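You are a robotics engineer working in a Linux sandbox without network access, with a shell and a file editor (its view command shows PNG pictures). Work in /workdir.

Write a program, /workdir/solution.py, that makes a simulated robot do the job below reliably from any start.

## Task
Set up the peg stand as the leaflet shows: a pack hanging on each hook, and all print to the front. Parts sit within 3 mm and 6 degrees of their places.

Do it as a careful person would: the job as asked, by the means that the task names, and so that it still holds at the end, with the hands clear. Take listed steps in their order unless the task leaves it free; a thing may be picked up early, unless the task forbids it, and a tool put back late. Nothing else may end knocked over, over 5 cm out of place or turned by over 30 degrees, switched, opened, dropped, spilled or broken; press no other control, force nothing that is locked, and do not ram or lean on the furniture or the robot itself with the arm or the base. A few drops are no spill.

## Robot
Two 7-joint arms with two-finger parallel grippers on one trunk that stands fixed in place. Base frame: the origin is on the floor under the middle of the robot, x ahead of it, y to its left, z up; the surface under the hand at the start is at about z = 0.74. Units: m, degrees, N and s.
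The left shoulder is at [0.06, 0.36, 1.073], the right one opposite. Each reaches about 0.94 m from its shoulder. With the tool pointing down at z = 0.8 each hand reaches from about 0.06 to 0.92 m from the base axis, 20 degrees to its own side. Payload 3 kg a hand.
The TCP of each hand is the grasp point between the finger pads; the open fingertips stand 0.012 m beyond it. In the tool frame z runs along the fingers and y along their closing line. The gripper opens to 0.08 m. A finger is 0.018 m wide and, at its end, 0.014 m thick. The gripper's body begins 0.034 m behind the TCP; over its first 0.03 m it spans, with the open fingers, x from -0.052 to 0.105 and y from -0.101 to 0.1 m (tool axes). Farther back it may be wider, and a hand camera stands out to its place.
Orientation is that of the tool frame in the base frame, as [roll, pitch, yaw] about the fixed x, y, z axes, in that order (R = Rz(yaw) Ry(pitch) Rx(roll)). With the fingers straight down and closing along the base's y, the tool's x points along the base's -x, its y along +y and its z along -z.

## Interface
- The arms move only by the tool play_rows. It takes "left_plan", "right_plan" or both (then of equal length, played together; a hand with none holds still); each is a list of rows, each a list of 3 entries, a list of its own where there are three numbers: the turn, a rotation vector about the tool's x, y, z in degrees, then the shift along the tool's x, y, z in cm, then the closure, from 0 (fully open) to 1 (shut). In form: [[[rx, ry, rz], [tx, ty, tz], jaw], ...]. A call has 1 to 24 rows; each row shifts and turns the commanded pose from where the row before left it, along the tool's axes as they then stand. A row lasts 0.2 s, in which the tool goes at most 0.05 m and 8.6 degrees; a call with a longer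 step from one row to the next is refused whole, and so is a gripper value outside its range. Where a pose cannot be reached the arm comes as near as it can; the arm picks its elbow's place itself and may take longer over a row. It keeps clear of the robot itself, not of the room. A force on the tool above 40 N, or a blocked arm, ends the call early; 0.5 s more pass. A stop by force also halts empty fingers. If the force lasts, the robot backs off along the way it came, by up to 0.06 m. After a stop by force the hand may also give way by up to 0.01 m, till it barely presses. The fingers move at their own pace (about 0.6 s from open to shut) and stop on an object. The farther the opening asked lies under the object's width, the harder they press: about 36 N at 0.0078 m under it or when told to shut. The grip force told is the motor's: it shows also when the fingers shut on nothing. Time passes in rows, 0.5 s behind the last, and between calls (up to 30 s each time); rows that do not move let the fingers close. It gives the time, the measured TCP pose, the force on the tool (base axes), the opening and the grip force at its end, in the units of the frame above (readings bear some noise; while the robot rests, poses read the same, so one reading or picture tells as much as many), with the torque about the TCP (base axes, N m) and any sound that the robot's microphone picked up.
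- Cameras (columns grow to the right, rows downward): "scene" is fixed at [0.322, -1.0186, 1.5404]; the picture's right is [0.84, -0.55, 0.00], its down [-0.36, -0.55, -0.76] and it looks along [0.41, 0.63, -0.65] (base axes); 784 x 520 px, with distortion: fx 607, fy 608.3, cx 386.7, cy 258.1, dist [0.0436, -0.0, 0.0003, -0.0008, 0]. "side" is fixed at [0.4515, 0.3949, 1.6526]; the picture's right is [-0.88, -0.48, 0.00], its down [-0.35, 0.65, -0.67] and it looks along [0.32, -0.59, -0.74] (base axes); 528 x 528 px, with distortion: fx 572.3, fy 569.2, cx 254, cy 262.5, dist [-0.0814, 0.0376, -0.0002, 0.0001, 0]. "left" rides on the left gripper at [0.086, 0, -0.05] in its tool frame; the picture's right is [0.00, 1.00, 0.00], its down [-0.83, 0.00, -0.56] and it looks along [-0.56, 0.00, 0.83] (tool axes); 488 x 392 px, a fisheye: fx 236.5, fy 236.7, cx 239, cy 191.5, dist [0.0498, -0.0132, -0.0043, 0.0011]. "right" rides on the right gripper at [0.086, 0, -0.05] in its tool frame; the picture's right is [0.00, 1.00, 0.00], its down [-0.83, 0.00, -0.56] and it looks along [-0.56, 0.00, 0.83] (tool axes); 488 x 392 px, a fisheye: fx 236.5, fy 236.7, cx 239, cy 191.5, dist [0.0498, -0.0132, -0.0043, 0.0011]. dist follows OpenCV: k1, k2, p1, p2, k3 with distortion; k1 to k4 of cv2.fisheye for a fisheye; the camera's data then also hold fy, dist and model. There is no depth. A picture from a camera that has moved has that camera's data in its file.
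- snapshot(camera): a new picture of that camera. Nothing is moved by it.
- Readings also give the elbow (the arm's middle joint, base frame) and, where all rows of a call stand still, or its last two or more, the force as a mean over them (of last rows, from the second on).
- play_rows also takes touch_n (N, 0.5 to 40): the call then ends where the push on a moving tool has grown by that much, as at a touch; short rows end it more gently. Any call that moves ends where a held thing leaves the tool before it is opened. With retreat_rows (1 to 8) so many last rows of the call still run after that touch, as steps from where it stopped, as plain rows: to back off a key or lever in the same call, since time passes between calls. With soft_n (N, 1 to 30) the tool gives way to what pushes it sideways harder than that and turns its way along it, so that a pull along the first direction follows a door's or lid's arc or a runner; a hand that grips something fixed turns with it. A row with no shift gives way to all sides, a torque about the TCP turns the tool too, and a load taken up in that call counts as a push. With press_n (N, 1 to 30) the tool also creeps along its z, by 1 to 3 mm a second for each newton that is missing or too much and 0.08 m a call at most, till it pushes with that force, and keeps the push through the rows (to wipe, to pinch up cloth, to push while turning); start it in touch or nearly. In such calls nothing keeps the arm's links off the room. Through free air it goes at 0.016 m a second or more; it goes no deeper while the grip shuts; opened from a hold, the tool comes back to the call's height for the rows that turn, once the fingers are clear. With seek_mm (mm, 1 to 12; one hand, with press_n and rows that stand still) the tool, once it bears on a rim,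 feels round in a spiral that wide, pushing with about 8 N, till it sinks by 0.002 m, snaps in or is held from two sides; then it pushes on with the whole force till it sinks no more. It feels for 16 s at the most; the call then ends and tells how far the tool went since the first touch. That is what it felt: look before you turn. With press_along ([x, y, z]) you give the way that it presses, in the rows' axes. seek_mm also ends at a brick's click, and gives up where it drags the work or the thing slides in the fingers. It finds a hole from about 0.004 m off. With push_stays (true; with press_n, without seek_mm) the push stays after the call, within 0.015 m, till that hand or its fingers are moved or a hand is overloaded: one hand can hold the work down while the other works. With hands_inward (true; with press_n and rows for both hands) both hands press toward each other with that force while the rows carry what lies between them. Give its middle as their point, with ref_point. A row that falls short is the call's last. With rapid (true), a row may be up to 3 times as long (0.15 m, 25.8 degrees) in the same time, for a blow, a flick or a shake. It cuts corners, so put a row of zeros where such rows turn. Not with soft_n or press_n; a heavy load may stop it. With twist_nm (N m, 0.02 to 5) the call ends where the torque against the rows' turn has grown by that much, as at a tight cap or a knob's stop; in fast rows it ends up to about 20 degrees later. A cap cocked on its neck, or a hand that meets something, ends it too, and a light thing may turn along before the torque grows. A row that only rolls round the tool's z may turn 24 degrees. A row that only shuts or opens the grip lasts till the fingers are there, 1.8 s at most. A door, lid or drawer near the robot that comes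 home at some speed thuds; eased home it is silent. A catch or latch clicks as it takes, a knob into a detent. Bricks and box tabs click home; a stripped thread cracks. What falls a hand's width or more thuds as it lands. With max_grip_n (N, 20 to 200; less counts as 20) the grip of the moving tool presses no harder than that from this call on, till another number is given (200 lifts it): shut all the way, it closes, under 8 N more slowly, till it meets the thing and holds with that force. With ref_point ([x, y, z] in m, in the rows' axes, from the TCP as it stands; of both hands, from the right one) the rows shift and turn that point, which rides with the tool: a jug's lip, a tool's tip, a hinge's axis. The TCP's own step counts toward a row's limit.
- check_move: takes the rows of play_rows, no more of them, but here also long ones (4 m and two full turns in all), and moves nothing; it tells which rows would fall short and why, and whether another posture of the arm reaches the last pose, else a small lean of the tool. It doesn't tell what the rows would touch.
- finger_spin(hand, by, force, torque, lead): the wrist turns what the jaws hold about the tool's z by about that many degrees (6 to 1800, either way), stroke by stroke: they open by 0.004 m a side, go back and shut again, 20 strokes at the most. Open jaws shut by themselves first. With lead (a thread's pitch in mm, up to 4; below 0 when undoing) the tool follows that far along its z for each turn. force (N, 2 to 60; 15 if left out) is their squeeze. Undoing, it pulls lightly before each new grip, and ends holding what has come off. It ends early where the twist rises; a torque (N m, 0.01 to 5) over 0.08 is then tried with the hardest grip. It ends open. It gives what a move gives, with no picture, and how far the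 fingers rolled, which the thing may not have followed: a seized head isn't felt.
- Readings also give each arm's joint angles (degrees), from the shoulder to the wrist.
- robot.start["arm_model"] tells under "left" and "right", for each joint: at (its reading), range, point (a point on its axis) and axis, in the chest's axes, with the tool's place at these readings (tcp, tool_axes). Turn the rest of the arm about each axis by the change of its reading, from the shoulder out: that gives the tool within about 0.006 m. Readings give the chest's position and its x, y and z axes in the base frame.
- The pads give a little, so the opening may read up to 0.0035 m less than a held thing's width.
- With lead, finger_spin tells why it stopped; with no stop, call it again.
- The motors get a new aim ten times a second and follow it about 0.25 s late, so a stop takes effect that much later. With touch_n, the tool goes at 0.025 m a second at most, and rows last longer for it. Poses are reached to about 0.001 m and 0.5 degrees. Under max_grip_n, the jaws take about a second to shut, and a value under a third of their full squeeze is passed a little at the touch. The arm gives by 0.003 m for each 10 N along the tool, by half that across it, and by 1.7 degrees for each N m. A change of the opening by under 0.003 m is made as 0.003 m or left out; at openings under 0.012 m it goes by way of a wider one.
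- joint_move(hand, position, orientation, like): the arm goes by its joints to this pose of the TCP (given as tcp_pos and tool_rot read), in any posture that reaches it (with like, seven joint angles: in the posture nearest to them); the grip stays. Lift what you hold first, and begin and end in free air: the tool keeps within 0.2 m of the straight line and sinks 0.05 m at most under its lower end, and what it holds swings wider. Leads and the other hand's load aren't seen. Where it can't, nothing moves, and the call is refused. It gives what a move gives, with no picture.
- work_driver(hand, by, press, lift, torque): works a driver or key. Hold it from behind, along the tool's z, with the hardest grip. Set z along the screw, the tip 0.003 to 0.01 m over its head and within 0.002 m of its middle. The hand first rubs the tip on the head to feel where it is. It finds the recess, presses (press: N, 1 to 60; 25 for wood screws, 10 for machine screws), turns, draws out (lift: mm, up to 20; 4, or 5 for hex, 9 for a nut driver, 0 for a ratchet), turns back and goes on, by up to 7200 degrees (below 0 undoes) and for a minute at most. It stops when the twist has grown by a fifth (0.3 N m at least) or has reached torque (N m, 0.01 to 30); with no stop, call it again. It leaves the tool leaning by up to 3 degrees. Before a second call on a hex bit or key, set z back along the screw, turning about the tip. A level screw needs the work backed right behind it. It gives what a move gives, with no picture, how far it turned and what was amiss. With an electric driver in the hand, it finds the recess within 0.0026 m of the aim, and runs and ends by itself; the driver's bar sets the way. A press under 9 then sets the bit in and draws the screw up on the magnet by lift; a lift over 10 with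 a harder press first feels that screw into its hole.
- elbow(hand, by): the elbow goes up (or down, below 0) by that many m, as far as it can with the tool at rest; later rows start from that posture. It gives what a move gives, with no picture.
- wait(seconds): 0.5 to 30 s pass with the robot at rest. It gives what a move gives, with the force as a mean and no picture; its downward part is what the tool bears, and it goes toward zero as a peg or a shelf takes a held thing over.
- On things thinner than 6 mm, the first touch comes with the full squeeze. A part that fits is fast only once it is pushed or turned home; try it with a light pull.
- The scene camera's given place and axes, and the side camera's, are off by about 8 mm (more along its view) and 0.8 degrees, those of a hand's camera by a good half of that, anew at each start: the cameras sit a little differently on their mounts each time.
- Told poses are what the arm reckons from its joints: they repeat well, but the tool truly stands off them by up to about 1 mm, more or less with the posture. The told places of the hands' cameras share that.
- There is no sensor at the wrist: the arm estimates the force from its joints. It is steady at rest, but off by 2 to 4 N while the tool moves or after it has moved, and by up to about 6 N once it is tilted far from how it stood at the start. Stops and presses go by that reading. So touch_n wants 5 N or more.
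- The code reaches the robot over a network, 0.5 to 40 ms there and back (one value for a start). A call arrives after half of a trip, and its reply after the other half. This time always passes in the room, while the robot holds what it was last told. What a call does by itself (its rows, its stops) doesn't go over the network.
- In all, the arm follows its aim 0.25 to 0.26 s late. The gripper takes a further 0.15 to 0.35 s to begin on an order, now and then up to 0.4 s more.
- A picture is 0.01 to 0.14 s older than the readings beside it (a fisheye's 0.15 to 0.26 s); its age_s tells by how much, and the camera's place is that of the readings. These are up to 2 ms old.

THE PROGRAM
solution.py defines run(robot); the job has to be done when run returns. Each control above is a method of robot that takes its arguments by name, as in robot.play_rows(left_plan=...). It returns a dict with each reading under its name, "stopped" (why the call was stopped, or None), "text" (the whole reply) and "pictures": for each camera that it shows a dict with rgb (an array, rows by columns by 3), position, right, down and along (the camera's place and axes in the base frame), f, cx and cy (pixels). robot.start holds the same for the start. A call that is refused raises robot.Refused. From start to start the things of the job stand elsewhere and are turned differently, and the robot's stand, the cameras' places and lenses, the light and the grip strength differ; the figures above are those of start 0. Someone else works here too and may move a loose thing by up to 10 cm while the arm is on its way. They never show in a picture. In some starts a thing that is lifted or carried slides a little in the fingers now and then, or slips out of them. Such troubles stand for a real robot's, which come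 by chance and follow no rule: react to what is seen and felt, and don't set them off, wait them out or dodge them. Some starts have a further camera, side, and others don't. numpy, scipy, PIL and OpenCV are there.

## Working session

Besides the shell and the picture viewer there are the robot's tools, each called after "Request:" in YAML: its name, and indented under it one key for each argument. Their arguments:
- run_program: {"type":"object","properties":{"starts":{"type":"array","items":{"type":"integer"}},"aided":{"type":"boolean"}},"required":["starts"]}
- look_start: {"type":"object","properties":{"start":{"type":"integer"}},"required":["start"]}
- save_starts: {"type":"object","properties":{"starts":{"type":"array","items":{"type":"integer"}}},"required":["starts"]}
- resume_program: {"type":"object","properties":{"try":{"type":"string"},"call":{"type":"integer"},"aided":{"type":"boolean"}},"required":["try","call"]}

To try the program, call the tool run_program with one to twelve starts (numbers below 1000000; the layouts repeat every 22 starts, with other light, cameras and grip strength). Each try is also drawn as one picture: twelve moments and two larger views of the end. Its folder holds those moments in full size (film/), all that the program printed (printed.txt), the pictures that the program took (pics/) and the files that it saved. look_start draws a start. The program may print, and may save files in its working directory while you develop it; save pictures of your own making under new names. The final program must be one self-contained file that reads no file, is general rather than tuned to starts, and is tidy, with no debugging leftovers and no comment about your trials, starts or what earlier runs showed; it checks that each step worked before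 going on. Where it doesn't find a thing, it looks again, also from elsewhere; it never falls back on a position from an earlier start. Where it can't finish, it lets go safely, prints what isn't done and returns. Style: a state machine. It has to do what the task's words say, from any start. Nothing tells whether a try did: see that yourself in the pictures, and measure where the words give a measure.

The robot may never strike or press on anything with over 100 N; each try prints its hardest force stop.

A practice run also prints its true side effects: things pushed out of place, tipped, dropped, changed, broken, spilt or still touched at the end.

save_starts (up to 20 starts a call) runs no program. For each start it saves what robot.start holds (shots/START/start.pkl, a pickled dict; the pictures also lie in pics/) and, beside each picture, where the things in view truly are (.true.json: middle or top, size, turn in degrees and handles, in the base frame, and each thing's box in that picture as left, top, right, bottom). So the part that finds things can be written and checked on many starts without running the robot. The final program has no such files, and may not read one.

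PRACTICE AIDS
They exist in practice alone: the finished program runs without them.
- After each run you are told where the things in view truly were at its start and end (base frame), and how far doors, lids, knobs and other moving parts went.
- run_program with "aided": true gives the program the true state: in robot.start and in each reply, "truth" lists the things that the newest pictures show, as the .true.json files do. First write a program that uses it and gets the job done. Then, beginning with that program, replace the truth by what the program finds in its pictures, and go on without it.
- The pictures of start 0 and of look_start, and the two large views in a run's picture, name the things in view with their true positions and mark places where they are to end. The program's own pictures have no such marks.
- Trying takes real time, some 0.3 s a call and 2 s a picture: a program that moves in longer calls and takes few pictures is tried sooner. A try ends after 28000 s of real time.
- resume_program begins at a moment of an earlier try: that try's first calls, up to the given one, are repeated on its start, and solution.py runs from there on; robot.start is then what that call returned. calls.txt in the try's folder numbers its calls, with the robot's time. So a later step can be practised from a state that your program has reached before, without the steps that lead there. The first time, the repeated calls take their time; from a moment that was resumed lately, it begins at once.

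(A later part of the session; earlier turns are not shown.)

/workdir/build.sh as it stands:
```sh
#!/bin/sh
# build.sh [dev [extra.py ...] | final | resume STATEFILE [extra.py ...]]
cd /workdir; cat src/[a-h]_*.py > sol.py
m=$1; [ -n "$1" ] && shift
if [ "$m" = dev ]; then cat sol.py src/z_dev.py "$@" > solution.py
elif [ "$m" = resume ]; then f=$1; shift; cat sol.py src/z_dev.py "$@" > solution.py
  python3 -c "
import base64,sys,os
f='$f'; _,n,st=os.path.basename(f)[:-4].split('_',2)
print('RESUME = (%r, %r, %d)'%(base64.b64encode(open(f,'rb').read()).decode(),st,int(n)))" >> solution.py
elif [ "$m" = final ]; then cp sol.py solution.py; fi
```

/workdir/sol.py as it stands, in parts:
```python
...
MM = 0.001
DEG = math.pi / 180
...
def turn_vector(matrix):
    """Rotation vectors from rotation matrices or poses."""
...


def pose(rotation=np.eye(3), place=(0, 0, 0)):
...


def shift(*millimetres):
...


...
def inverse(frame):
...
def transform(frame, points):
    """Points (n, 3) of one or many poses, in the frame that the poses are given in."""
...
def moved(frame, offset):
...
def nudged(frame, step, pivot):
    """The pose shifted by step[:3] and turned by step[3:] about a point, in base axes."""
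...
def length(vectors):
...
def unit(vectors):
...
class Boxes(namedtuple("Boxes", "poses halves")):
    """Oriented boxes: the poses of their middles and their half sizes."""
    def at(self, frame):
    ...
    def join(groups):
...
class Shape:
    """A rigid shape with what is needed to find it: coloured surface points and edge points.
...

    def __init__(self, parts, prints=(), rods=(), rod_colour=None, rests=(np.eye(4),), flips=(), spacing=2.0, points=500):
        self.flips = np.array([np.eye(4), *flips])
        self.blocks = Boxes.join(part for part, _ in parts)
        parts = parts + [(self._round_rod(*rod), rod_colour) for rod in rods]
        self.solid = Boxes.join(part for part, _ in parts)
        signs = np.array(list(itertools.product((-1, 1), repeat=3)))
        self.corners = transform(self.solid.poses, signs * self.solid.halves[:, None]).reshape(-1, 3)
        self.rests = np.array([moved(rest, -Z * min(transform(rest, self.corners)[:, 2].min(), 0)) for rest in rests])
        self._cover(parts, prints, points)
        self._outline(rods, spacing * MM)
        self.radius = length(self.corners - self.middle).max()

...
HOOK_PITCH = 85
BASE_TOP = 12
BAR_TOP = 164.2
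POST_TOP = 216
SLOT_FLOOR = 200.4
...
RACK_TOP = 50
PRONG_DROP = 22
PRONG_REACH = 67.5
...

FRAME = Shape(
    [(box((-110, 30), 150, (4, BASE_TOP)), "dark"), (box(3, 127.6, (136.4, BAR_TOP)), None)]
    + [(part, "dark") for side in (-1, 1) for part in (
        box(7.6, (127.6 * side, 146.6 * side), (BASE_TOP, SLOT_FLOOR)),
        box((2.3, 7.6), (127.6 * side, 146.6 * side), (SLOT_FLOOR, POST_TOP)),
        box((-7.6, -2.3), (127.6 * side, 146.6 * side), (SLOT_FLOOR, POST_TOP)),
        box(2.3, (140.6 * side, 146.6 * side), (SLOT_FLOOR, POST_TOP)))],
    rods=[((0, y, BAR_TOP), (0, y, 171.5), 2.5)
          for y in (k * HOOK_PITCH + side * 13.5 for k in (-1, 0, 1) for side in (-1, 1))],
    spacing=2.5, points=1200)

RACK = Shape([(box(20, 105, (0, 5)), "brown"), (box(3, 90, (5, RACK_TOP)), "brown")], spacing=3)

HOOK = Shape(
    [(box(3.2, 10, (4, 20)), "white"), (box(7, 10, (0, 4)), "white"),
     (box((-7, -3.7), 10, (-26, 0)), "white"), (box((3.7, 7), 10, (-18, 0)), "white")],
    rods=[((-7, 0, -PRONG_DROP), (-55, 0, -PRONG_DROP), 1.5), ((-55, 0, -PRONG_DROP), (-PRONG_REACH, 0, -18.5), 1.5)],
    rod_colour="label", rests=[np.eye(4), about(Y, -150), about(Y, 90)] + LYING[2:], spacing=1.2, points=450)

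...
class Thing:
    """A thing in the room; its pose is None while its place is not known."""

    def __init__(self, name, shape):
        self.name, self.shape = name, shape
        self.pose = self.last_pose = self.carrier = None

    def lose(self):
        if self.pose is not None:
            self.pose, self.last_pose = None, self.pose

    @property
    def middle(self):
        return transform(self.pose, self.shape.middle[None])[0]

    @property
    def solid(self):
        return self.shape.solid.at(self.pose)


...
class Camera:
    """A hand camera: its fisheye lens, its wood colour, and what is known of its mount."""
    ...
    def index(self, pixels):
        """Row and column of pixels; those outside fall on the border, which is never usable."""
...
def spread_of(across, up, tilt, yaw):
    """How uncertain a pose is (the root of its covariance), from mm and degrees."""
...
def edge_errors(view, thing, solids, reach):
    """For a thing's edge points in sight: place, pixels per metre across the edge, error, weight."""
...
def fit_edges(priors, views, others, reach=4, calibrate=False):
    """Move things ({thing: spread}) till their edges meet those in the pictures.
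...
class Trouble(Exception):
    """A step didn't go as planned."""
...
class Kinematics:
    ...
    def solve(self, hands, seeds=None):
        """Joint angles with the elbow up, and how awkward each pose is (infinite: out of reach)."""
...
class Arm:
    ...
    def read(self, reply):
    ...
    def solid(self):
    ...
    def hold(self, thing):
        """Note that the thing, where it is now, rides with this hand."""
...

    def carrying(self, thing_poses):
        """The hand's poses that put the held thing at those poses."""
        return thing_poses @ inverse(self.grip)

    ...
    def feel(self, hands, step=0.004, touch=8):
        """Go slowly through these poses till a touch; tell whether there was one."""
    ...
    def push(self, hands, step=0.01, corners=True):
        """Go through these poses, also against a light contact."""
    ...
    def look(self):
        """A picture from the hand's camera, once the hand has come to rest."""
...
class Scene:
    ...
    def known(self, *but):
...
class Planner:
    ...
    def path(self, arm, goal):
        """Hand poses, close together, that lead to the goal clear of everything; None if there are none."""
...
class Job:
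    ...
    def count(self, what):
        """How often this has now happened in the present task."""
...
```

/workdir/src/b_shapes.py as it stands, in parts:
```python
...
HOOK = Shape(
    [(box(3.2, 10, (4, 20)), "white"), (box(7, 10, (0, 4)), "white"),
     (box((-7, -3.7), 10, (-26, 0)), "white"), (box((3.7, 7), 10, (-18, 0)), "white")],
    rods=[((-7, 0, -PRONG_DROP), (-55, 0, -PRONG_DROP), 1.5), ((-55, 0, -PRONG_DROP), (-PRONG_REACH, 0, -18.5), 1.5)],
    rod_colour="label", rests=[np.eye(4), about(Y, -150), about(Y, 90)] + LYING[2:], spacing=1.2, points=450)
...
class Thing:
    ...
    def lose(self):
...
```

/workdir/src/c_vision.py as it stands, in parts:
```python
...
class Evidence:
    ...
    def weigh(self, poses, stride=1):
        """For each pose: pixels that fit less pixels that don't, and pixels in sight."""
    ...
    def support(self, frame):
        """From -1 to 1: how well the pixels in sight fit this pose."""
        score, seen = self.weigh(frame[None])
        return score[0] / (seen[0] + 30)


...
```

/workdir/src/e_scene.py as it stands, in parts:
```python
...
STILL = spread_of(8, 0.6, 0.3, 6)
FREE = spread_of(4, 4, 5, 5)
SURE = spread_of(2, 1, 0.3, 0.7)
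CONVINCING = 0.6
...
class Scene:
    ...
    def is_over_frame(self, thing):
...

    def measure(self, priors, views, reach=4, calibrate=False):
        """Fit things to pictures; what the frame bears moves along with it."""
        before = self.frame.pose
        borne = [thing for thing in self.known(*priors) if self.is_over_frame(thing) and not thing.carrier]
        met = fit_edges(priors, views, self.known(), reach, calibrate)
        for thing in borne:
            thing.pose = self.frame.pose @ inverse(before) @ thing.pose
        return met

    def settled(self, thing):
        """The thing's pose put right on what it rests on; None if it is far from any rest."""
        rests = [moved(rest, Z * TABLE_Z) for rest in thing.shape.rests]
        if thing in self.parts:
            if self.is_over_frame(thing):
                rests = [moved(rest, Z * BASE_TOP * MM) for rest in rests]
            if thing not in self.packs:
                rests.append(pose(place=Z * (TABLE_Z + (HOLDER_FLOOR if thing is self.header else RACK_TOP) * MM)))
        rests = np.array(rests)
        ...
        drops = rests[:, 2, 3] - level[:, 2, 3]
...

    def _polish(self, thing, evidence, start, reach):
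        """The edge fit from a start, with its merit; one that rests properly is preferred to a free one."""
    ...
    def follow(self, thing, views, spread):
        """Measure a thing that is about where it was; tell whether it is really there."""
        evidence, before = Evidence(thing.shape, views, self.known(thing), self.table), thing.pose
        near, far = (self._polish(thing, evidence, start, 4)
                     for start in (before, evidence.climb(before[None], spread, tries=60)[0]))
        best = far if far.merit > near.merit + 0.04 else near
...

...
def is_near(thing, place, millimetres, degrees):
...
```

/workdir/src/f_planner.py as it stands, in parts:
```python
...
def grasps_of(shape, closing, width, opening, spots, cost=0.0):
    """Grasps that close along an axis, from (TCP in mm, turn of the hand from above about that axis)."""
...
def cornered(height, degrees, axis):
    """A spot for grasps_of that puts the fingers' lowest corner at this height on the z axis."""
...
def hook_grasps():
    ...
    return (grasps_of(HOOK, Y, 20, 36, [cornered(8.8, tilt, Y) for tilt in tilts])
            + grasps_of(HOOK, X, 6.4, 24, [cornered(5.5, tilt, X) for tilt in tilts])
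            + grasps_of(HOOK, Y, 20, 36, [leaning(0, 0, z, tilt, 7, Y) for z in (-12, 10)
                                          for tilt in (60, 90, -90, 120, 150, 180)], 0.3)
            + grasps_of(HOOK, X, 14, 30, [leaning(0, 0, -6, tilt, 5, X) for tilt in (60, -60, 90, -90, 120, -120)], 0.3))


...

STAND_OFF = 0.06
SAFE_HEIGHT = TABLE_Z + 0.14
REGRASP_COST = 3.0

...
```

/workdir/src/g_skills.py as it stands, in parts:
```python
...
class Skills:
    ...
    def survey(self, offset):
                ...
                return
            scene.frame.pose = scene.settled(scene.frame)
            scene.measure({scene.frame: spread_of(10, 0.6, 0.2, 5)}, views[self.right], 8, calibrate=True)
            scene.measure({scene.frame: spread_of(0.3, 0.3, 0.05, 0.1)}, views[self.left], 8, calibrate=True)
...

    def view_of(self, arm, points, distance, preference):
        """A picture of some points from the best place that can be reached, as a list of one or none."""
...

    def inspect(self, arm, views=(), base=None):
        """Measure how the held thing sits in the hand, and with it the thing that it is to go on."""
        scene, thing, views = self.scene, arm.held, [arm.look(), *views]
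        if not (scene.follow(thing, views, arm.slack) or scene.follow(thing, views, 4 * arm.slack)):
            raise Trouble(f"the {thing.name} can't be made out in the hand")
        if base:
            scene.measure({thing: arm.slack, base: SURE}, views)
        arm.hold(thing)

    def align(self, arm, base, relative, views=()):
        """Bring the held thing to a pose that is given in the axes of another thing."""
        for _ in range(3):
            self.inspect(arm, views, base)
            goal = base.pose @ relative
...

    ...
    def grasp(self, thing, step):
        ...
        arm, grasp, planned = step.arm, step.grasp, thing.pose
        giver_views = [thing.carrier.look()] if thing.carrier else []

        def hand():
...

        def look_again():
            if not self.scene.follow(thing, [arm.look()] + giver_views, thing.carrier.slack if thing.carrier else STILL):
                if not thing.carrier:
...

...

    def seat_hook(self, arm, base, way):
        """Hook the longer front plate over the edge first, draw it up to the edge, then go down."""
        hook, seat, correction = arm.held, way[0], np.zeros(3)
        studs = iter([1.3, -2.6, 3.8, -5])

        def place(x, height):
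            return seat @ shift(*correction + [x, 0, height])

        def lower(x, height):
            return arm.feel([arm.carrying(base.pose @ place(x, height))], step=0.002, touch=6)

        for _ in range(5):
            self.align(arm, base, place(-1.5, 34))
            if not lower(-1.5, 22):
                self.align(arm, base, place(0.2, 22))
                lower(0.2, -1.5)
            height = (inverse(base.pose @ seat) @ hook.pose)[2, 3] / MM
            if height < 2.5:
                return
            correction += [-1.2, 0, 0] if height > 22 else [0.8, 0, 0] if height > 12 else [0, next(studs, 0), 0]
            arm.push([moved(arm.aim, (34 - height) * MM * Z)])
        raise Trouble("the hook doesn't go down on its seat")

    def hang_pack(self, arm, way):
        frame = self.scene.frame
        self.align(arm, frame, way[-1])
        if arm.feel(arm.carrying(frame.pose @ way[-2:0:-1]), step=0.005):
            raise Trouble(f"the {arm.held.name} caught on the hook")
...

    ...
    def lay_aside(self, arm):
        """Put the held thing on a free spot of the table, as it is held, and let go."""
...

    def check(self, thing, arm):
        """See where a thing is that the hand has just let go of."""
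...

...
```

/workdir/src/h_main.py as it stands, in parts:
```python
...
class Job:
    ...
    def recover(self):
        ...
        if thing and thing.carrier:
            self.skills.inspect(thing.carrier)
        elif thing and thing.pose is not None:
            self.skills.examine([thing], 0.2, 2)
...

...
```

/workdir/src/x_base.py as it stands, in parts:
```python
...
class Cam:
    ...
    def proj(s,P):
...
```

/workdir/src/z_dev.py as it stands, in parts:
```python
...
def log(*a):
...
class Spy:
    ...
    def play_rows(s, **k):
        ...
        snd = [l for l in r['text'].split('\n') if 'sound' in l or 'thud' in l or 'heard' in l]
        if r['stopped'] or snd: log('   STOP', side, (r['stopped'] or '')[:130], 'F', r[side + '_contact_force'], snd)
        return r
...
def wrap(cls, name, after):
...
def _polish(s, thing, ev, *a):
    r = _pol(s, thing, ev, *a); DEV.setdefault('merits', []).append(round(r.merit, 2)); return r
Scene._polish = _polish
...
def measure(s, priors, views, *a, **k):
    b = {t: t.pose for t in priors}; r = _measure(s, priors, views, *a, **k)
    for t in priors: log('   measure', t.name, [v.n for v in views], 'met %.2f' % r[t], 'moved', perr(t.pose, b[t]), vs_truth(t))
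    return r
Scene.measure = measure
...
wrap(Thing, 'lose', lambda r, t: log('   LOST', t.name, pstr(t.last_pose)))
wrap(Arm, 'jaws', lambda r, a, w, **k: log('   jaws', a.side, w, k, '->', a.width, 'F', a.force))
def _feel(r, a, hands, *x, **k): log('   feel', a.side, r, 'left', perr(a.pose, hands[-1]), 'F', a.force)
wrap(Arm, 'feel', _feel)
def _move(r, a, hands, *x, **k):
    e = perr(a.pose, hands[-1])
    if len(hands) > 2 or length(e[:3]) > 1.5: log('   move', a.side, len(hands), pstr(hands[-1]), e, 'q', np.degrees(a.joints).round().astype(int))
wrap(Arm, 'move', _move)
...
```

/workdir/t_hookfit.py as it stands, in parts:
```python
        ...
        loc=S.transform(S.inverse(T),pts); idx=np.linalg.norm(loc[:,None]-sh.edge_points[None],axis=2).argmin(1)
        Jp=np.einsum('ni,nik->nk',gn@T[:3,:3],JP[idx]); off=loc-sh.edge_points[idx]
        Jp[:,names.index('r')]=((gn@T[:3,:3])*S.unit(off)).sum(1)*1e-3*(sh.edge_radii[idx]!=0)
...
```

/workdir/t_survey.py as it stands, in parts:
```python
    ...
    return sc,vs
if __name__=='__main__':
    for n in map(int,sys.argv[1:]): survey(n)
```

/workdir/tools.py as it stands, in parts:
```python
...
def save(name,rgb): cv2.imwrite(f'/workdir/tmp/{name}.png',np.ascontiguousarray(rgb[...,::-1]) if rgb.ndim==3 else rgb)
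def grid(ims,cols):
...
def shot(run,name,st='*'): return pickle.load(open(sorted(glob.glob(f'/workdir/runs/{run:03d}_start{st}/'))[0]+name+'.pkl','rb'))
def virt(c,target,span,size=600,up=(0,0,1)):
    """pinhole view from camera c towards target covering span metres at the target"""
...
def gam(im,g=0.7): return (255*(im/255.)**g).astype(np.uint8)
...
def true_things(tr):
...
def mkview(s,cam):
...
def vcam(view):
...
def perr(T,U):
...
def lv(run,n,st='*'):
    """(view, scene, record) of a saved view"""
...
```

```bash
cd /workdir && cat > t_shapefit.py <<'E'
from tools import *
import sol as S, itertools, sys
def fit(mk,p,obs,reaches=(3,2,2,1.5,1.5,1.5),stiff=.3):
    names=list(p)
    for it,reach in enumerate(reaches):
        sh=mk(p); JP=np.zeros((len(sh.edge_points),3,len(names))); JR=np.zeros((len(sh.edge_points),len(names)))
        for k,n in enumerate(names):
            s2=mk({**p,n:p[n]+1e-5})
            if len(s2.edge_points)==len(sh.edge_points): JP[:,:,k]=(s2.edge_points-sh.edge_points)/1e-5; JR[:,k]=(abs(s2.edge_radii)-abs(sh.edge_radii))/1e-5
        H=np.eye(len(names))*stiff; g=np.zeros(len(names)); keep=[]
        for o in obs:
            v,T0,T,others=o; th=S.Thing('h',sh); th.pose=T; cal=getattr(v,'cal',True)
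            if it==0:
                S.fit_edges({th:S.spread_of(1.5,1.5,.5,.5) if cal else S.spread_of(5,5,1,1)},[v],[],4 if cal else 8); T=o[2]=th.pose
                if not cal: T0=o[1]=T.copy()
            pts,gn,e,w=S.edge_errors(v,th,S.Boxes.join(others+[th.solid,v.robot_parts]),reach)
            if len(pts)<30: continue
            loc=S.transform(S.inverse(T),pts); idx=np.linalg.norm(loc[:,None]-sh.edge_points[None],axis=2).argmin(1)
            Jp=np.einsum('ni,nik->nk',gn@T[:3,:3],JP[idx])+((gn@T[:3,:3])*S.unit(loc-sh.edge_points[idx])).sum(1)[:,None]*JR[idx]
            Jx=np.hstack([gn,np.cross(pts-th.middle,gn)]); w=w/(1+(e/(reach/3))**2)/.6**2
            K=np.diag(np.array([.7e-3 if cal else 4e-3]*3+[.004 if cal else .012]*3)**-2.); r=np.r_[th.middle-S.transform(T0,sh.middle[None])[0],S.turn_vector(T@S.inverse(T0))]
            A=(Jx.T*w)@Jx+K; B=(Jx.T*w)@Jp; bx=(Jx.T*w)@e-K@r
            H+=(Jp.T*w)@Jp-B.T@np.linalg.solve(A,B); g+=(Jp.T*w)@e-B.T@np.linalg.solve(A,bx); keep.append((o,A,B,bx,th,np.mean(abs(e)<.5)))
        dp=np.linalg.solve(H,g)
        for o,A,B,bx,th,_ in keep: o[2]=S.nudged(o[2],np.linalg.solve(A,bx-B@dp),th.middle)
        for k,x in zip(names,dp): p[k]+=x
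        if it in (0,len(reaches)-1): print(len(keep),'%.2f'%np.mean([k[-1] for k in keep]),' '.join('%s %.2f'%kv for kv in p.items()))
    print(np.sqrt(np.diag(np.linalg.inv(H))))
box=S.box
def frame(p):
    return S.Shape([(box((p['bf'],p['bb']),p['bw'],(p['foot'],p['bt'])),'dark'),(box(p['barx'],p['pi'],(p['barb'],p['bart'])),None)]
    +[(part,'dark') for s in (-1,1) for part in (box(p['px'],(p['pi']*s,p['po']*s),(p['bt'],p['sf'])),box((p['sx'],p['px']),(p['pi']*s,p['po']*s),(p['sf'],p['pt'])),
      box((-p['px'],-p['sx']),(p['pi']*s,p['po']*s),(p['sf'],p['pt'])),box(p['sx'],(p['se']*s,p['po']*s),(p['sf'],p['pt'])))],
      rods=[((0,y,p['bart']),(0,y,p['st']),p['sr']) for y in (k*85+s*p['sy'] for k in (-1,0,1) for s in (-1,1))],spacing=2.5,points=50)
def pack(p):
    return S.Shape([(box(p['x'],p['y'],(p['b'],p['t'])),'red'),(box(p['tx'],p['ty'],(p['t'],p['h0'])),'red'),(box(p['tx'],p['ty'],(p['h1'],p['top'])),'red'),
     (box(p['tx'],(p['hy'],p['ty']),(p['h0'],p['h1'])),'red'),(box(p['tx'],(-p['ty'],-p['hy']),(p['h0'],p['h1'])),'red')],points=50)
def gather(run,ns,name,st='*',maxd=1):
    obs=[]
    for n in ns:
        v,sc,d=lv(run,n,st); tt=true_things(d['truth'])
        for nm,sh,T in tt:
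            if nm in name and np.linalg.norm(T[:3,3]-v.frame[:3,3])<maxd: obs.append([v,T,T.copy(),[s.solid.at(U) for _,s,U in tt if U is not T]])
    return obs
if __name__=='__main__':
    if sys.argv[1]=='frame':
        p=dict(bf=-110,bb=30,bw=150,foot=4,bt=12,barx=3,pi=127.6,po=146.6,barb=136.4,bart=164.2,px=7.6,sf=200.4,sx=2.3,pt=216,se=140.6,st=171.5,sr=2.5,sy=13.5)
        fit(frame,p,gather(11,list(range(1,9))+list(range(13,29)),['frame'],maxd=.55))
    if sys.argv[1]=='pack':
        p=dict(x=10,y=23,b=0,t=76,tx=1,ty=23,h0=84,h1=96.5,top=106,hy=8)
        obs=[]
        for st in '0 1 2 4 5 6 9'.split():
            for nm,c in (('pins','red'),('ties','blue'),('clips','yellow')):
                for a in ('pre','held'):
                    try: s=shot(7,'s_'+nm+a,st)
                    except Exception: continue
                    v=mkview(s,S.Camera(s['pic'],S.pose(s['R'],s['p']))); v.cal=False
                    obs+=[[v,T,T.copy(),[]] for n_,sh,T in true_things(s['truth']) if n_==c]
        fit(pack,p,obs+gather(11,range(1,9),['red','blue','yellow'],maxd=.4))
E
time python3 t_shapefit.py frame; python3 t_shapefit.py pack
```

```text
19 0.68 bf -110.48 bb 30.11 bw 150.18 foot 6.22 bt 11.88 barx 3.20 pi 127.57 po 146.81 barb 136.43 bart 164.10 px 7.66 sf 201.02 sx 2.24 pt 216.13 se 140.45 st 171.52 sr 3.09 sy 13.39
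19 0.73 bf -110.71 bb 29.99 bw 150.25 foot 6.46 bt 11.68 barx 3.26 pi 127.68 po 146.92 barb 136.19 bart 163.90 px 7.67 sf 201.35 sx 2.31 pt 215.84 se 140.35 st 171.60 sr 3.14 sy 13.61
[0.12 0.09 0.13 0.46 0.32 0.02 0.13 0.13 0.27 0.25 0.02 0.32 0.03 0.25 0.14 1.83 0.06 0.13]
42 0.59 x 10.00 y 22.78 b 0.72 t 76.39 tx 1.00 ty 23.00 h0 84.69 h1 96.41 top 105.93 hy 7.94
42 0.66 x 10.00 y 23.31 b -3.28 t 74.73 tx 1.00 ty 23.55 h0 83.55 h1 94.82 top 104.91 hy 8.11
[1.83 0.06 0.63 0.51 1.83 0.06 0.5  0.5  0.5  0.02]
real	0m7.078s
user	0m6.828s
sys	0m0.244s
```

```bash
cd /workdir && python3 - <<'E'
import re
def sub(f,a,b,n=1):
    s=open('src/'+f).read(); assert s.count(a)>=1,(f,a); open('src/'+f,'w').write(s.replace(a,b) if n==0 else s.replace(a,b,n))
open('ed.py','w').write('''def sub(f,a,b,n=1):
    s=open('/workdir/src/'+f).read(); assert s.count(a)>=1,(f,a); open('/workdir/src/'+f,'w').write(s.replace(a,b) if n==0 else s.replace(a,b,n))
def between(f,a,b,new):
    """replace from the start of a up to (not including) b"""
    s=open('/workdir/src/'+f).read(); i=s.index(a); j=s.index(b,i) if b else len(s); open('/workdir/src/'+f,'w').write(s[:i]+new+s[j:])
''')
from ed import *
between('b_shapes.py','FRAME = Shape(','RACK = Shape','''FRAME = Shape(
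    [(box((-110.4, 30), 150.2, (6, BASE_TOP)), "dark"), (box(3.1, 127.6, (136.3, BAR_TOP)), None)]
    + [(part, "dark") for side in (-1, 1) for part in (
        box(7.6, (127.6 * side, 146.8 * side), (BASE_TOP, SLOT_FLOOR)),
        box((2.3, 7.6), (127.6 * side, 146.8 * side), (SLOT_FLOOR, POST_TOP)),
        box((-7.6, -2.3), (127.6 * side, 146.8 * side), (SLOT_FLOOR, POST_TOP)),
        box(2.3, (140.5 * side, 146.8 * side), (SLOT_FLOOR, POST_TOP)))],
    rods=[((0, y, BAR_TOP), (0, y, 171.6), 3.1)
          for y in (k * HOOK_PITCH + side * 13.7 for k in (-1, 0, 1) for side in (-1, 1))],
    spacing=2.5, points=1200)

''')
between('b_shapes.py','HOOK = Shape(','    rod_colour=','''HOOK = Shape(
    [(box(3.3, 9.8, (4.8, 19.8)), "white"), (box(7.3, 9.9, (0, 4.8)), "white"),
     (box((-7.3, -3.5), 9.9, (-29.7, 0)), "white"), (box((3.4, 7.3), 9.9, (-19, 0)), "white")],
    rods=[((-7.3, 0, -PRONG_DROP), (-56, 0, -PRONG_DROP), 1.2), ((-56, 0, -PRONG_DROP), (-PRONG_REACH, 0, -18), 1.2)],
''')
sub('b_shapes.py','BAR_TOP = 164.2','BAR_TOP = 164')
sub('b_shapes.py','PRONG_DROP = 22','PRONG_DROP = 21.8')
between('d_arm.py','    @property\n    def slack','    def carrying','''    @property
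    def slack(self):
        """How far the held thing may have moved: it slides down between the pads and turns there."""
        closing, lever = self.pose[:3, 1], self.held.middle - self.pose[:3, 3]
        slides = [np.r_[(Z - closing * closing[2]) * 4 * MM, 0, 0, 0], np.r_[np.cross(closing, lever), closing] * 3 * DEG]
        return np.linalg.cholesky(sum(np.outer(slide, slide) for slide in slides) + spread_of(0.4, 0.4, 0.3, 0.3) ** 2)

''')
sub('z_dev.py','round(r.merit, 2)','round(float(r.merit), 2)')
E
./build.sh; cat > tmp/a.py <<'E'
import sys; sys.path.insert(0,'/workdir')
from tools import *
import sol as S
ims=[]
def dots(im,w,v,thing,solids):
    p,g,e,wt=S.edge_errors(v,thing,solids,2)
    for q,ee,ww in zip(w.proj(p),e,wt):
        cv2.circle(im,tuple((q*16).astype(int)),24,(0,255,0) if abs(ee)<.5 and ww>.5 else (255,0,0) if ww>.5 else (0,0,255),-1,cv2.LINE_AA,4)
for n in (13,14,15,25,26,27,28):
    v,sc,d=lv(11,n)
    T=[T for nm,s,T in true_things(d['truth']) if nm=='frame'][0]
    for sp in (S.spread_of(2,1,.3,.7),S.spread_of(2,.3,.1,.7)):
        f=sc.frame; f.pose=T.copy(); met=S.fit_edges({f:sp},[v],sc.known(),4)
        print(n,'%.2f'%met[f],perr(f.pose@S.shift(0,-85,164),T@S.shift(0,-85,164)),end=' | ')
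    print()
    if n in (13,27):
      for tg,span in (((0,-60,164),.3),((0,0,164),.09)):
        c=vcam(v); c.rgb=v.rgb; w=virt(c,(f.pose@S.shift(*tg))[:3,3],span,520,up=-c.R[:,1]); im=(gam(w.rgb,.7)*1.2).clip(0,255).astype(np.uint8)
        dots(im,w,v,f,S.Boxes.join([t.solid for t in sc.known()]+[v.robot_parts])); ims.append(im)
save('a',grid(ims,2))
E
python3 tmp/a.py
```

```text
13 0.69 [-0.7  0.2  1.   0.  -0.1 -0.1] | 13 0.69 [-0.8  0.3  0.3 -0.  -0.  -0.2] | 
14 0.68 [-0.7  0.2  0.9  0.  -0.1 -0.1] | 14 0.68 [-0.8  0.3  0.3 -0.  -0.  -0.1] | 
15 0.67 [-0.9 -0.   1.1 -0.  -0.2  0. ] | 15 0.67 [-1.   0.1  0.3 -0.  -0.1 -0. ] | 
25 0.67 [-0.6  0.2  1.1  0.  -0.2  0. ] | 25 0.65 [-0.6  0.2  0.3 -0.  -0.1  0. ] | 
26 0.67 [-0.7  0.4  1.  -0.2 -0.1 -0. ] | 26 0.67 [-0.7  0.3  0.3 -0.1 -0.  -0. ] | 
27 0.71 [ 0.1  0.8  0.7 -0.1  0.1 -0. ] | 27 0.71 [ 0.2  0.8  0.7 -0.1  0.1 -0. ] | 
28 0.70 [-0.7 -0.3  0.5 -0.  -0.1 -0.1] | 28 0.70 [-0.7 -0.3  0.2 -0.  -0.1 -0.1] | 
```

View /workdir/tmp/a.png

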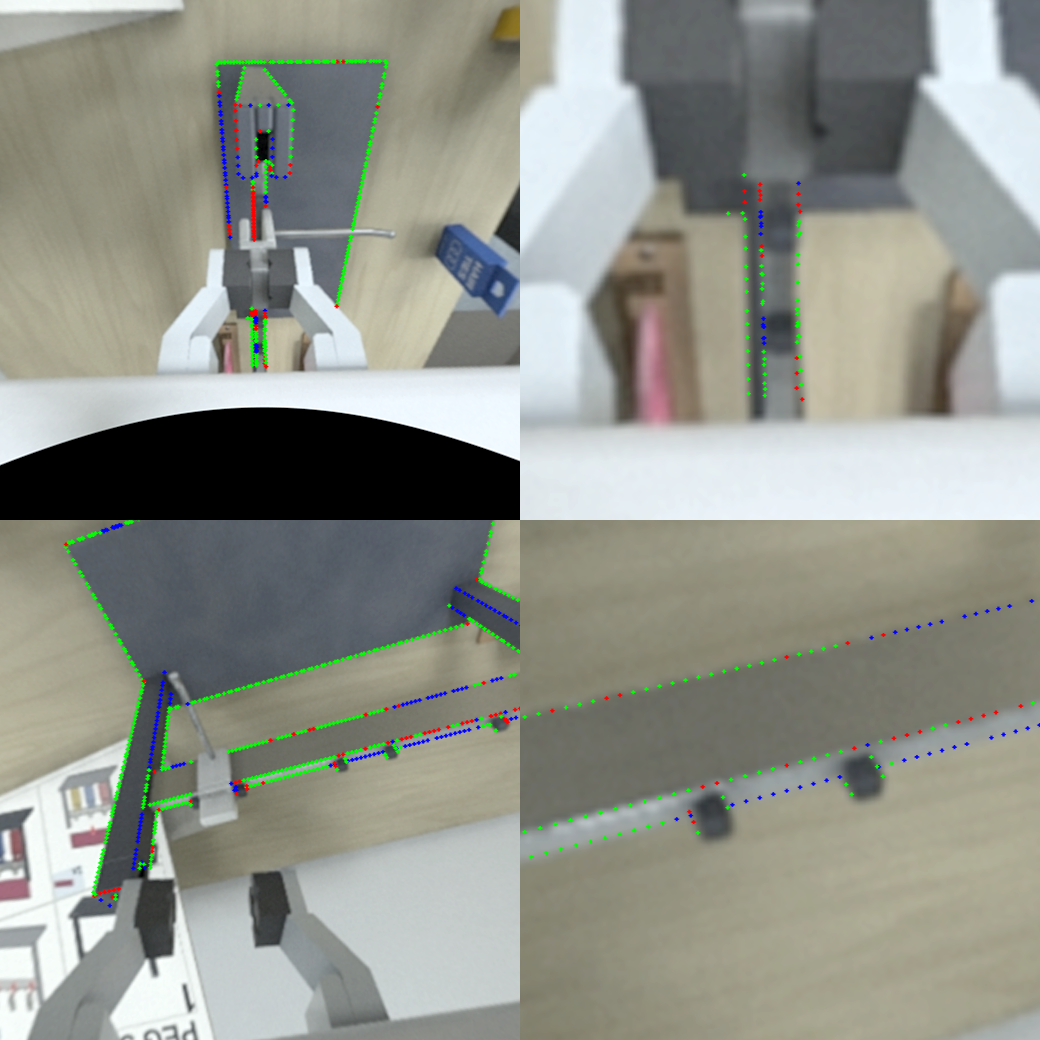

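```bash
cd /workdir && python3 - <<'E'
s=open('t_shapefit.py').read()
s=s.replace("""box(p['sx'],(p['se']*s,p['po']*s),(p['sf'],p['pt'])))],
      rods=[((0,y,p['bart']),(0,y,p['st']),p['sr']) for y in (k*85+s*p['sy'] for k in (-1,0,1) for s in (-1,1))],spacing""","""box(p['sx'],(p['se']*s,p['po']*s),(p['sf'],p['pt'])))]+
      [(box(p['sr'],(k*85+s*p['si'],k*85+s*p['so']),(p['bart'],p['st'])),'dark') for k in (-1,0,1) for s in (-1,1)],spacing""").replace("sr=2.5,sy=13.5","sr=2.6,si=11.03,so=16.07")
open('t_shapefit.py','w').write(s)
E
python3 t_shapefit.py frame
```

```text
19 0.66 bf -110.37 bb 30.11 bw 150.16 foot 5.90 bt 12.06 barx 3.19 pi 127.53 po 146.79 barb 136.65 bart 164.35 px 7.64 sf 201.09 sx 2.23 pt 216.24 se 140.42 st 171.63 sr 2.91 si 10.95 so 16.27
19 0.72 bf -110.37 bb 29.94 bw 150.10 foot 5.33 bt 12.37 barx 3.25 pi 127.66 po 146.91 barb 136.47 bart 164.21 px 7.65 sf 201.26 sx 2.28 pt 215.91 se 140.37 st 171.45 sr 2.99 si 10.86 so 16.48
[0.11 0.09 0.11 0.44 0.29 0.02 0.11 0.11 0.24 0.22 0.02 0.31 0.03 0.24 0.12 0.2  0.04 0.09 0.08]
```

```bash
cd /workdir && python3 - <<'E'
from ed import *
sub('b_shapes.py','''(SLOT_FLOOR, POST_TOP)))],
    rods=[((0, y, BAR_TOP), (0, y, 171.6), 3.1)
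          for y in (k * HOOK_PITCH + side * 13.7 for k in (-1, 0, 1) for side in (-1, 1))],
''','''(SLOT_FLOOR, POST_TOP)))]
    + [(box(3, (10.9 * side, 16.5 * side), (BAR_TOP, 171.5), shift(0, k * HOOK_PITCH, 0)), "dark")
       for k in (-1, 0, 1) for side in (-1, 1)],
''')
sub('b_shapes.py','(6, BASE_TOP)','(5.4, BASE_TOP)')
sub('c_vision.py','''        """From -1 to 1: how well the pixels in sight fit this pose."""
        score, seen = self.weigh(frame[None])
        return score[0] / (seen[0] + 30)''','''        """From -1 to 1: how well the pixels in sight fit this pose. In shade white may look like wood."""
        score, seen = self.weigh(frame[None])
        return max(score[0] / (seen[0] + 30), -0.1 if "white" in self.shape.palette else -1)''')
sub('e_scene.py','SURE = spread_of(2, 1, 0.3, 0.7)','SURE = spread_of(2, 0.6, 0.15, 0.7)\nASTRAY = spread_of(45, 0, 0, 10)')
between('e_scene.py','    def measure(','    def settled(','''    def measure(self, priors, views, reach=4, calibrate=False):
        """Fit things to pictures. The frame may have been moved, and what it bears goes along with it."""
        frame, before = self.frame, self.frame.pose
        borne = [thing for thing in self.known(*priors) if self.is_over_frame(thing) and not thing.carrier]
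        if frame in priors:
            frame.pose = self.settled(frame)
        met = fit_edges(priors, views, self.known(), reach, calibrate)
        if met.get(frame, 1) < 0.4:
            self.follow(frame, views, ASTRAY)
        for thing in borne:
            thing.pose = frame.pose @ inverse(before) @ thing.pose
        return met

''')
sub('e_scene.py','''        near, far = (self._polish(thing, evidence, start, 4)
''','''        near, far = (self._polish(thing, evidence, start, 4 if thing in self.parts else 8)
''')
sub('f_planner.py','''grasps_of(HOOK, X, 6.4, 24, [cornered(5.5, tilt, X) for tilt in tilts])''','''grasps_of(HOOK, X, 6.6, 24, [cornered(6.5, tilt, X) for tilt in tilts], 1.5)''')
sub('f_planner.py','''for tilt in (60, -60, 90, -90, 120, -120)], 0.3))''','''for tilt in (60, -60, 90, -90, 120, -120)], 1.5))''')
sub('f_planner.py','grasps_of(HOOK, X, 14, 30','grasps_of(HOOK, X, 14.6, 30')
sub('f_planner.py',', 36)',', LIFT)',0)
sub('f_planner.py','STAND_OFF = 0.06\n','STAND_OFF = 0.06\nLIFT = 42\n')
sub('g_skills.py','''            scene.frame.pose = scene.settled(scene.frame)
''','')
between('g_skills.py','    def inspect(','    def align(','''    def inspect(self, arm, views=(), base=None):
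        """Measure how the held thing sits in the hand, and with it the thing that it is to go on."""
        scene, thing, views = self.scene, arm.held, [arm.look(), *views]
        if not (scene.follow(thing, views, arm.slack) or scene.follow(thing, views, 4 * arm.slack)):
            raise Trouble(f"the {thing.name} can't be made out in the hand")
        arm.hold(thing)
        if base:
            expected = base.pose
            scene.measure({base: SURE}, views)
            if not is_near(base, expected, 8, 4):
                raise Trouble(f"the {base.name} has moved")

''')
sub('g_skills.py','''        giver_views = [thing.carrier.look()] if thing.carrier else []
''','''        views = [thing.carrier.look()] if thing.carrier else []
''')
sub('g_skills.py','''            if not self.scene.follow(thing, [arm.look()] + giver_views, thing.carrier.slack if thing.carrier else STILL):''','''            views.insert(0, arm.look())
            if not self.scene.follow(thing, views, thing.carrier.slack if thing.carrier else STILL):''')
between('g_skills.py','    def seat_hook(','    def hang_pack(','''    def seat_hook(self, arm, base, way):
        """Put the longer front plate over the edge first, draw it up to the edge, then go down between the studs."""
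        hook, seat, offset = arm.held, way[0], np.zeros(3)
        sidesteps = iter([1.3, -2.6, 3.7, -4.8])

        def hands(*corners):
            return [arm.carrying(base.pose @ seat @ shift(*offset + [x, 0, height])) for x, height in corners]

        def height_now():
            return (inverse(base.pose @ seat) @ hook.pose)[2, 3] / MM

        self.align(arm, base, seat @ shift(-2, 0, LIFT))
        if arm.feel(hands((-2, 25)), step=0.002, touch=7):
            raise Trouble("the hook came down on the edge")
        self.align(arm, base, seat @ shift(-1, 0, 24))
        for _ in range(6):
            start = min(height_now() + 3, 24)
            arm.push(hands((0, start)) if start < 16 else hands((0.7, 24)), step=0.003)
            arm.feel(hands((0, -2)) if start < 16 else hands((0.7, 15), (0, 13), (0, -2)), step=0.0015, touch=10)
            self.inspect(arm)
            if height_now() < 3.5:
                return
            arm.push([moved(arm.pose, 3 * MM * Z)], step=0.003)
            offset += [0.7, 0, 0] if height_now() > 17 else [0, next(sidesteps, 0), 0]
        raise Trouble("the hook doesn't go down on its seat")

''')
sub('g_skills.py','''    def check(self, thing, arm):''','''    def inspect_with_help(self, arm):
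        """Measure the held thing with the other hand's camera as well."""
        thing = arm.held
        views = [] if arm.other.held else self.view_of(
            arm.other, transform(thing.pose, thing.shape.corners[::3]), 0.2, lambda ways: 3 * abs(ways[:, 2] - 0.5))
        self.inspect(arm, views)

    def check(self, thing, arm):''')
sub('h_main.py','''            self.skills.inspect(thing.carrier)
''','''            if self.count("trouble in hand") % 3:
                self.skills.inspect_with_help(thing.carrier)
            else:
                self.skills.lay_aside(thing.carrier)
                thing.lose()
''')
E
./build.sh dev && python3 -c "import solution" && python3 t_plan.py 0 1 8 2>&1 | cut -c1-220 | tail -30
```

```text
0 [82, 150, 118, 118, 118] 0.2
 hook 0.1 origin r x([ 0 -4 21]) from [-0.    0.34  0.94] cam[ 0.  -0.9  0.3] | bar[ 0.8  -0.38  0.9 ] r c0.0
 hook 0.1 origin r x([ 0  2 21]) from [-0.   -0.5   0.87] cam[-0.   0.9  0.5] | bar[ 0.8 -0.3  0.9] r c0.0
 hook 0.1 origin r x([ 0  2 21]) from [-0.   -0.5   0.87] cam[-0.   0.9  0.5] | bar[ 0.8  -0.21  0.9 ] r c0.0
 pack 0.2 origin r y([-5  0 81]) from [-0.26 -0.    0.97] cam[ 1.  -0.   0.3] | prong[ 0.76 -0.21  0.79] r c0.0
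 pack 0.2 origin r y([-5  0 81]) from [-0.26 -0.    0.97] cam[ 1.  -0.   0.3] | prong[ 0.76 -0.3   0.79] r c0.0
 pack 0.2 origin r y([-5  0 81]) from [-0.26 -0.    0.97] cam[ 1.  -0.   0.3] | prong[ 0.76 -0.38  0.79] r c0.0
 head 0.3 origin r x([  0 -50  64]) from [-0.   -0.37  0.93] cam[-0.   0.9  0.4] LEAN[  0. -15.   0.] | posts[ 0.8  -0.3   0.94] r c0.0
1 [82, 150, 118, 118, 118] 0.2
 hook 0.1 origin r x([ 0  7 20]) from [-0.   -0.17  0.98] cam[ 0.  -1.  -0.2] | bar[ 0.8  -0.24  0.9 ] r c0.0
 hook 0.1 origin r x([ 0 -1 21]) from [-0.   -0.64  0.77] cam[-0.   0.8  0.6] | bar[ 0.8  -0.15  0.9 ] r c0.0
 hook 0.1 origin r y([-3  0 23]) from [-0.77 -0.    0.64] cam[ 0.6 -0.   0.8] | bar[ 0.8  -0.06  0.9 ] r c0.0
 pack 0.3 origin r y([-5  0 81]) from [-0.26 -0.    0.97] cam[ 1.  -0.   0.3] | prong[ 0.76 -0.06  0.79] r c0.0
 pack 0.3 origin r y([-6  0 80]) from [-0.37 -0.    0.93] cam[ 0.9 -0.   0.4] | prong[ 0.76 -0.15  0.79] r c0.0
 pack 0.2 origin r y([-4  0 81]) from [-0.12 -0.    0.99] cam[ 1.  -0.   0.1] | prong[ 0.76 -0.24  0.79] r c0.0
 head 1.4 origin l x([  0 126  64]) from [-0. -0.  1.] cam[-0.  1.  0.] | hand-over[0.62 0.1  0.91] r x([  0 -25  68]) from [-0.   -0.67  0.74] cam[-0.   0.7  0.7] | posts[ 0.8  -0.15  0.94] r c0.0
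8 [82, 150, 118, 118, 118] 0.2
 hook 0.1 origin r x([ 0  7 20]) from [-0.   -0.17  0.98] cam[ 0.  -1.  -0.2] | bar[ 0.8  -0.24  0.9 ] r c0.0
 hook 0.1 origin r x([ 0 -1 21]) from [-0.   -0.64  0.77] cam[-0.   0.8  0.6] | bar[ 0.8  -0.15  0.9 ] r c0.0
 hook 0.1 origin r y([-3  0 23]) from [-0.77 -0.    0.64] cam[ 0.6 -0.   0.8] | bar[ 0.8  -0.06  0.9 ] r c0.0
 pack 0.2 origin r y([-5  0 81]) from [-0.26 -0.    0.97] cam[ 1.  -0.   0.3] | prong[ 0.76 -0.06  0.79] r c0.0
 pack 0.3 origin r y([-5  0 81]) from [-0.26 -0.    0.97] cam[ 1.  -0.   0.3] | prong[ 0.76 -0.15  0.79] r c0.0
 pack 1.4 origin r y([ 4  0 81]) from [ 0.12 -0.    0.99] cam[ 1.   0.  -0.1] | table[ 0.63 -0.41  0.74] r y([-5  0 81]) from [-0.26 -0.    0.97] cam[ 1.  -0.   0.3] | prong[ 0.76 -0.24  0.79] r c0.0
 head 1.4 origin l x([  0 126  64]) from [-0. -0.  1.] cam[-0.  1.  0.] | hand-over[0.62 0.1  0.91] r x([  0 -25  68]) from [-0.   -0.67  0.74] cam[-0.   0.7  0.7] | posts[ 0.8  -0.15  0.94] r c0.0
```

```bash
cd /workdir && cat > lg.sh <<'E'
#!/bin/sh
# lg.sh RUN START [from-call [to-call]] : log lines, shortened
f=$(ls -d /workdir/runs/$(printf %03d $1)_start$2)/log.txt
awk -v a=${3:-0} -v b=${4:-99999} '{n=substr($2,2)+0; if ($2 !~ /^#/ || (n>=a && n<=b)) print}' $f | sed -E 's/^ *[0-9.]+ //; s/ +/ /g; s/\[ /[/g; s/ \]/]/g; s/-0\. /0 /g; s/\. / /g; s/\.\]/]/g; s/ cpu [0-9]+//' | cut -c1-${W:-170}
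E
cat > sm.sh <<'E'
#!/bin/sh
# sm.sh RUN : one summary per start
for d in /workdir/runs/$(printf %03d $1)_start*; do s=${d##*start}; echo "== $s: $(tail -1 $d/log.txt | awk '{print $1,$2}') PUT $(grep -c ' PUT' $d/log.txt) pecks $(grep -c 'peck' $d/log.txt)"
W=${W:-150} /workdir/lg.sh $1 $s | grep -E 'TROUBLE|LOST|GIVE|Error|line [0-9]|thud|40 N|NONE' | head -${N:-8}; done
E
chmod +x lg.sh sm.sh; python3 - <<'E'
from ed import *
sub('z_dev.py',"if r['stopped'] or snd:","if r['stopped'] and 'as much as was asked' not in r['stopped'] or snd:")
sub('z_dev.py',"    for t in priors: log('   measure'","    for t in priors:\n        if r[t] < .55 or abs(perr(t.pose, b[t])).max() > 1 or len(priors) > 1: log('   measure'")
sub('z_dev.py',"    if len(hands) > 2 or length(e[:3]) > 1.5:","    if length(e[:3]) > 1.8:")
sub('z_dev.py',"wrap(Arm, 'jaws', lambda r, a, w, **k: log(","wrap(Arm, 'jaws', lambda r, a, w, **k: k and log(")
sub('z_dev.py',"def _feel(r, a, hands, *x, **k): log(","def _feel(r, a, hands, *x, **k): (r or length(a.force) > 5) and log(")
E
./build.sh dev
```

```text
(no output)
```

Request:
run_program:
  starts: [10,1]
  aided: true

```text
start 10: the program ran to its end; ended at 1240 s after 903 calls; force stops 0; side effects: none; picture: runs/012_start10/film.png
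truly, at the start (base frame, m): display hook middle [0.68, 0.115, 0.785], turned -90.0 degrees; pack of hair pins middle [0.632, -0.496, 0.793], turned -39.0 degrees; display hook middle [0.68, 0.05, 0.785], turned -90.0 degrees; pack of hair ties middle [0.564, -0.216, 0.793], turned 95.0 degrees; display hook middle [0.68, -0.015, 0.785], turned -90.0 degrees; pack of hair clips middle [0.579, -0.423, 0.793], turned -3.0 degrees; header board middle [0.845, 0.08, 0.781], turned -90.0 degrees; peg stand frame middle [0.76, -0.25, 0.848], turned -90.0 degrees
truly, at the end (base frame, m): display hook middle [0.77, -0.165, 0.899], turned -90.0 degrees; pack of hair pins middle [0.764, -0.165, 0.839], turned -90.0 degrees; display hook middle [0.77, -0.25, 0.9], turned -90.0 degrees; pack of hair ties middle [0.677, 0.271, 0.75], turned -90.0 degrees; display hook middle [0.77, -0.335, 0.9], turned -90.0 degrees; pack of hair clips middle [0.579, -0.423, 0.793], turned -3.0 degrees; header board middle [0.845, 0.08, 0.781], turned -90.0 degrees
PICK: the hook has moved
CHECK: the hook didn't stay where it was put
PICK: the blue pack has moved
PICK: the fingers met something on the way to the blue pack
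PICK: the blue pack has moved
PICK: the fingers met something on the way to the blue pack
PICK: the blue pack is stuck
PUT: the blue pack caught on the hook
PUT: the blue pack caught on the hook
PUT: the blue pack caught on the hook
PLAN: there is no way to put the blue pack in its place
PLAN: there is no way to put the blue pack in its place
PLAN: there is no way to put the blue pack in its place
PLAN: there is no way to put the blue pack in its place
PLAN: there is no way to put the blue pack in its place
Not in place: blue pack, yellow pack, header

start 1: the program ran to its end; ended at 672 s after 482 calls; force stops 1, the hardest at 43 N; side effects: none; picture: runs/012_start1/film.png
truly, at the start (base frame, m): display hook middle [0.68, 0.215, 0.785], turned -90.0 degrees; pack of hair pins middle [0.662, -0.374, 0.793], turned 126.0 degrees; display hook middle [0.68, 0.15, 0.785], turned -90.0 degrees; pack of hair ties middle [0.639, -0.136, 0.793], turned -110.0 degrees; display hook middle [0.68, 0.085, 0.785], turned -90.0 degrees; pack of hair clips middle [0.812, -0.442, 0.793], turned 36.0 degrees; header board middle [0.845, 0.18, 0.781], turned -90.0 degrees; peg stand frame middle [0.76, -0.15, 0.848], turned -90.0 degrees
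truly, at the end (base frame, m): display hook middle [0.766, -0.061, 0.899], turned -84.0 degrees; pack of hair pins middle [0.763, -0.061, 0.839], turned -85.0 degrees; display hook middle [0.862, -0.069, 0.777], turned -77.0 degrees; pack of hair ties middle [0.77, -0.142, 0.807], turned -87.0 degrees; display hook middle [0.783, -0.229, 0.899], turned -84.0 degrees; pack of hair clips middle [0.812, -0.442, 0.793], turned 36.0 degrees; header board middle [0.845, 0.18, 0.781], turned -90.0 degrees
PUT: the hook keeps moving in the hand
PUT: the hook doesn't go down on its seat
PUT: the right arm was stopped: stopped in row 24 (right hand): the force on the tool passed its limit at 43 N (the readings are from after the stop); the commanded pose is now the measured one
PUT: the right arm has no free path
PUT: the right arm has no free path
PUT: the blue pack keeps moving in the hand
PLAN: there is no way to put the blue pack in its place
PLAN: there is no way to put the blue pack in its place
PLAN: there is no way to put the blue pack in its place
PLAN: there is no way to put the blue pack in its place
PLAN: there is no way to put the blue pack in its place
PLAN: there is no way to put the blue pack in its place
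PLAN: there is no way to put the blue pack in its place
PLAN: there is no way to put the blue pack in its place
PLAN: there is no way to put the blue pack in its place
Not in place: blue pack, yellow pack, header
```

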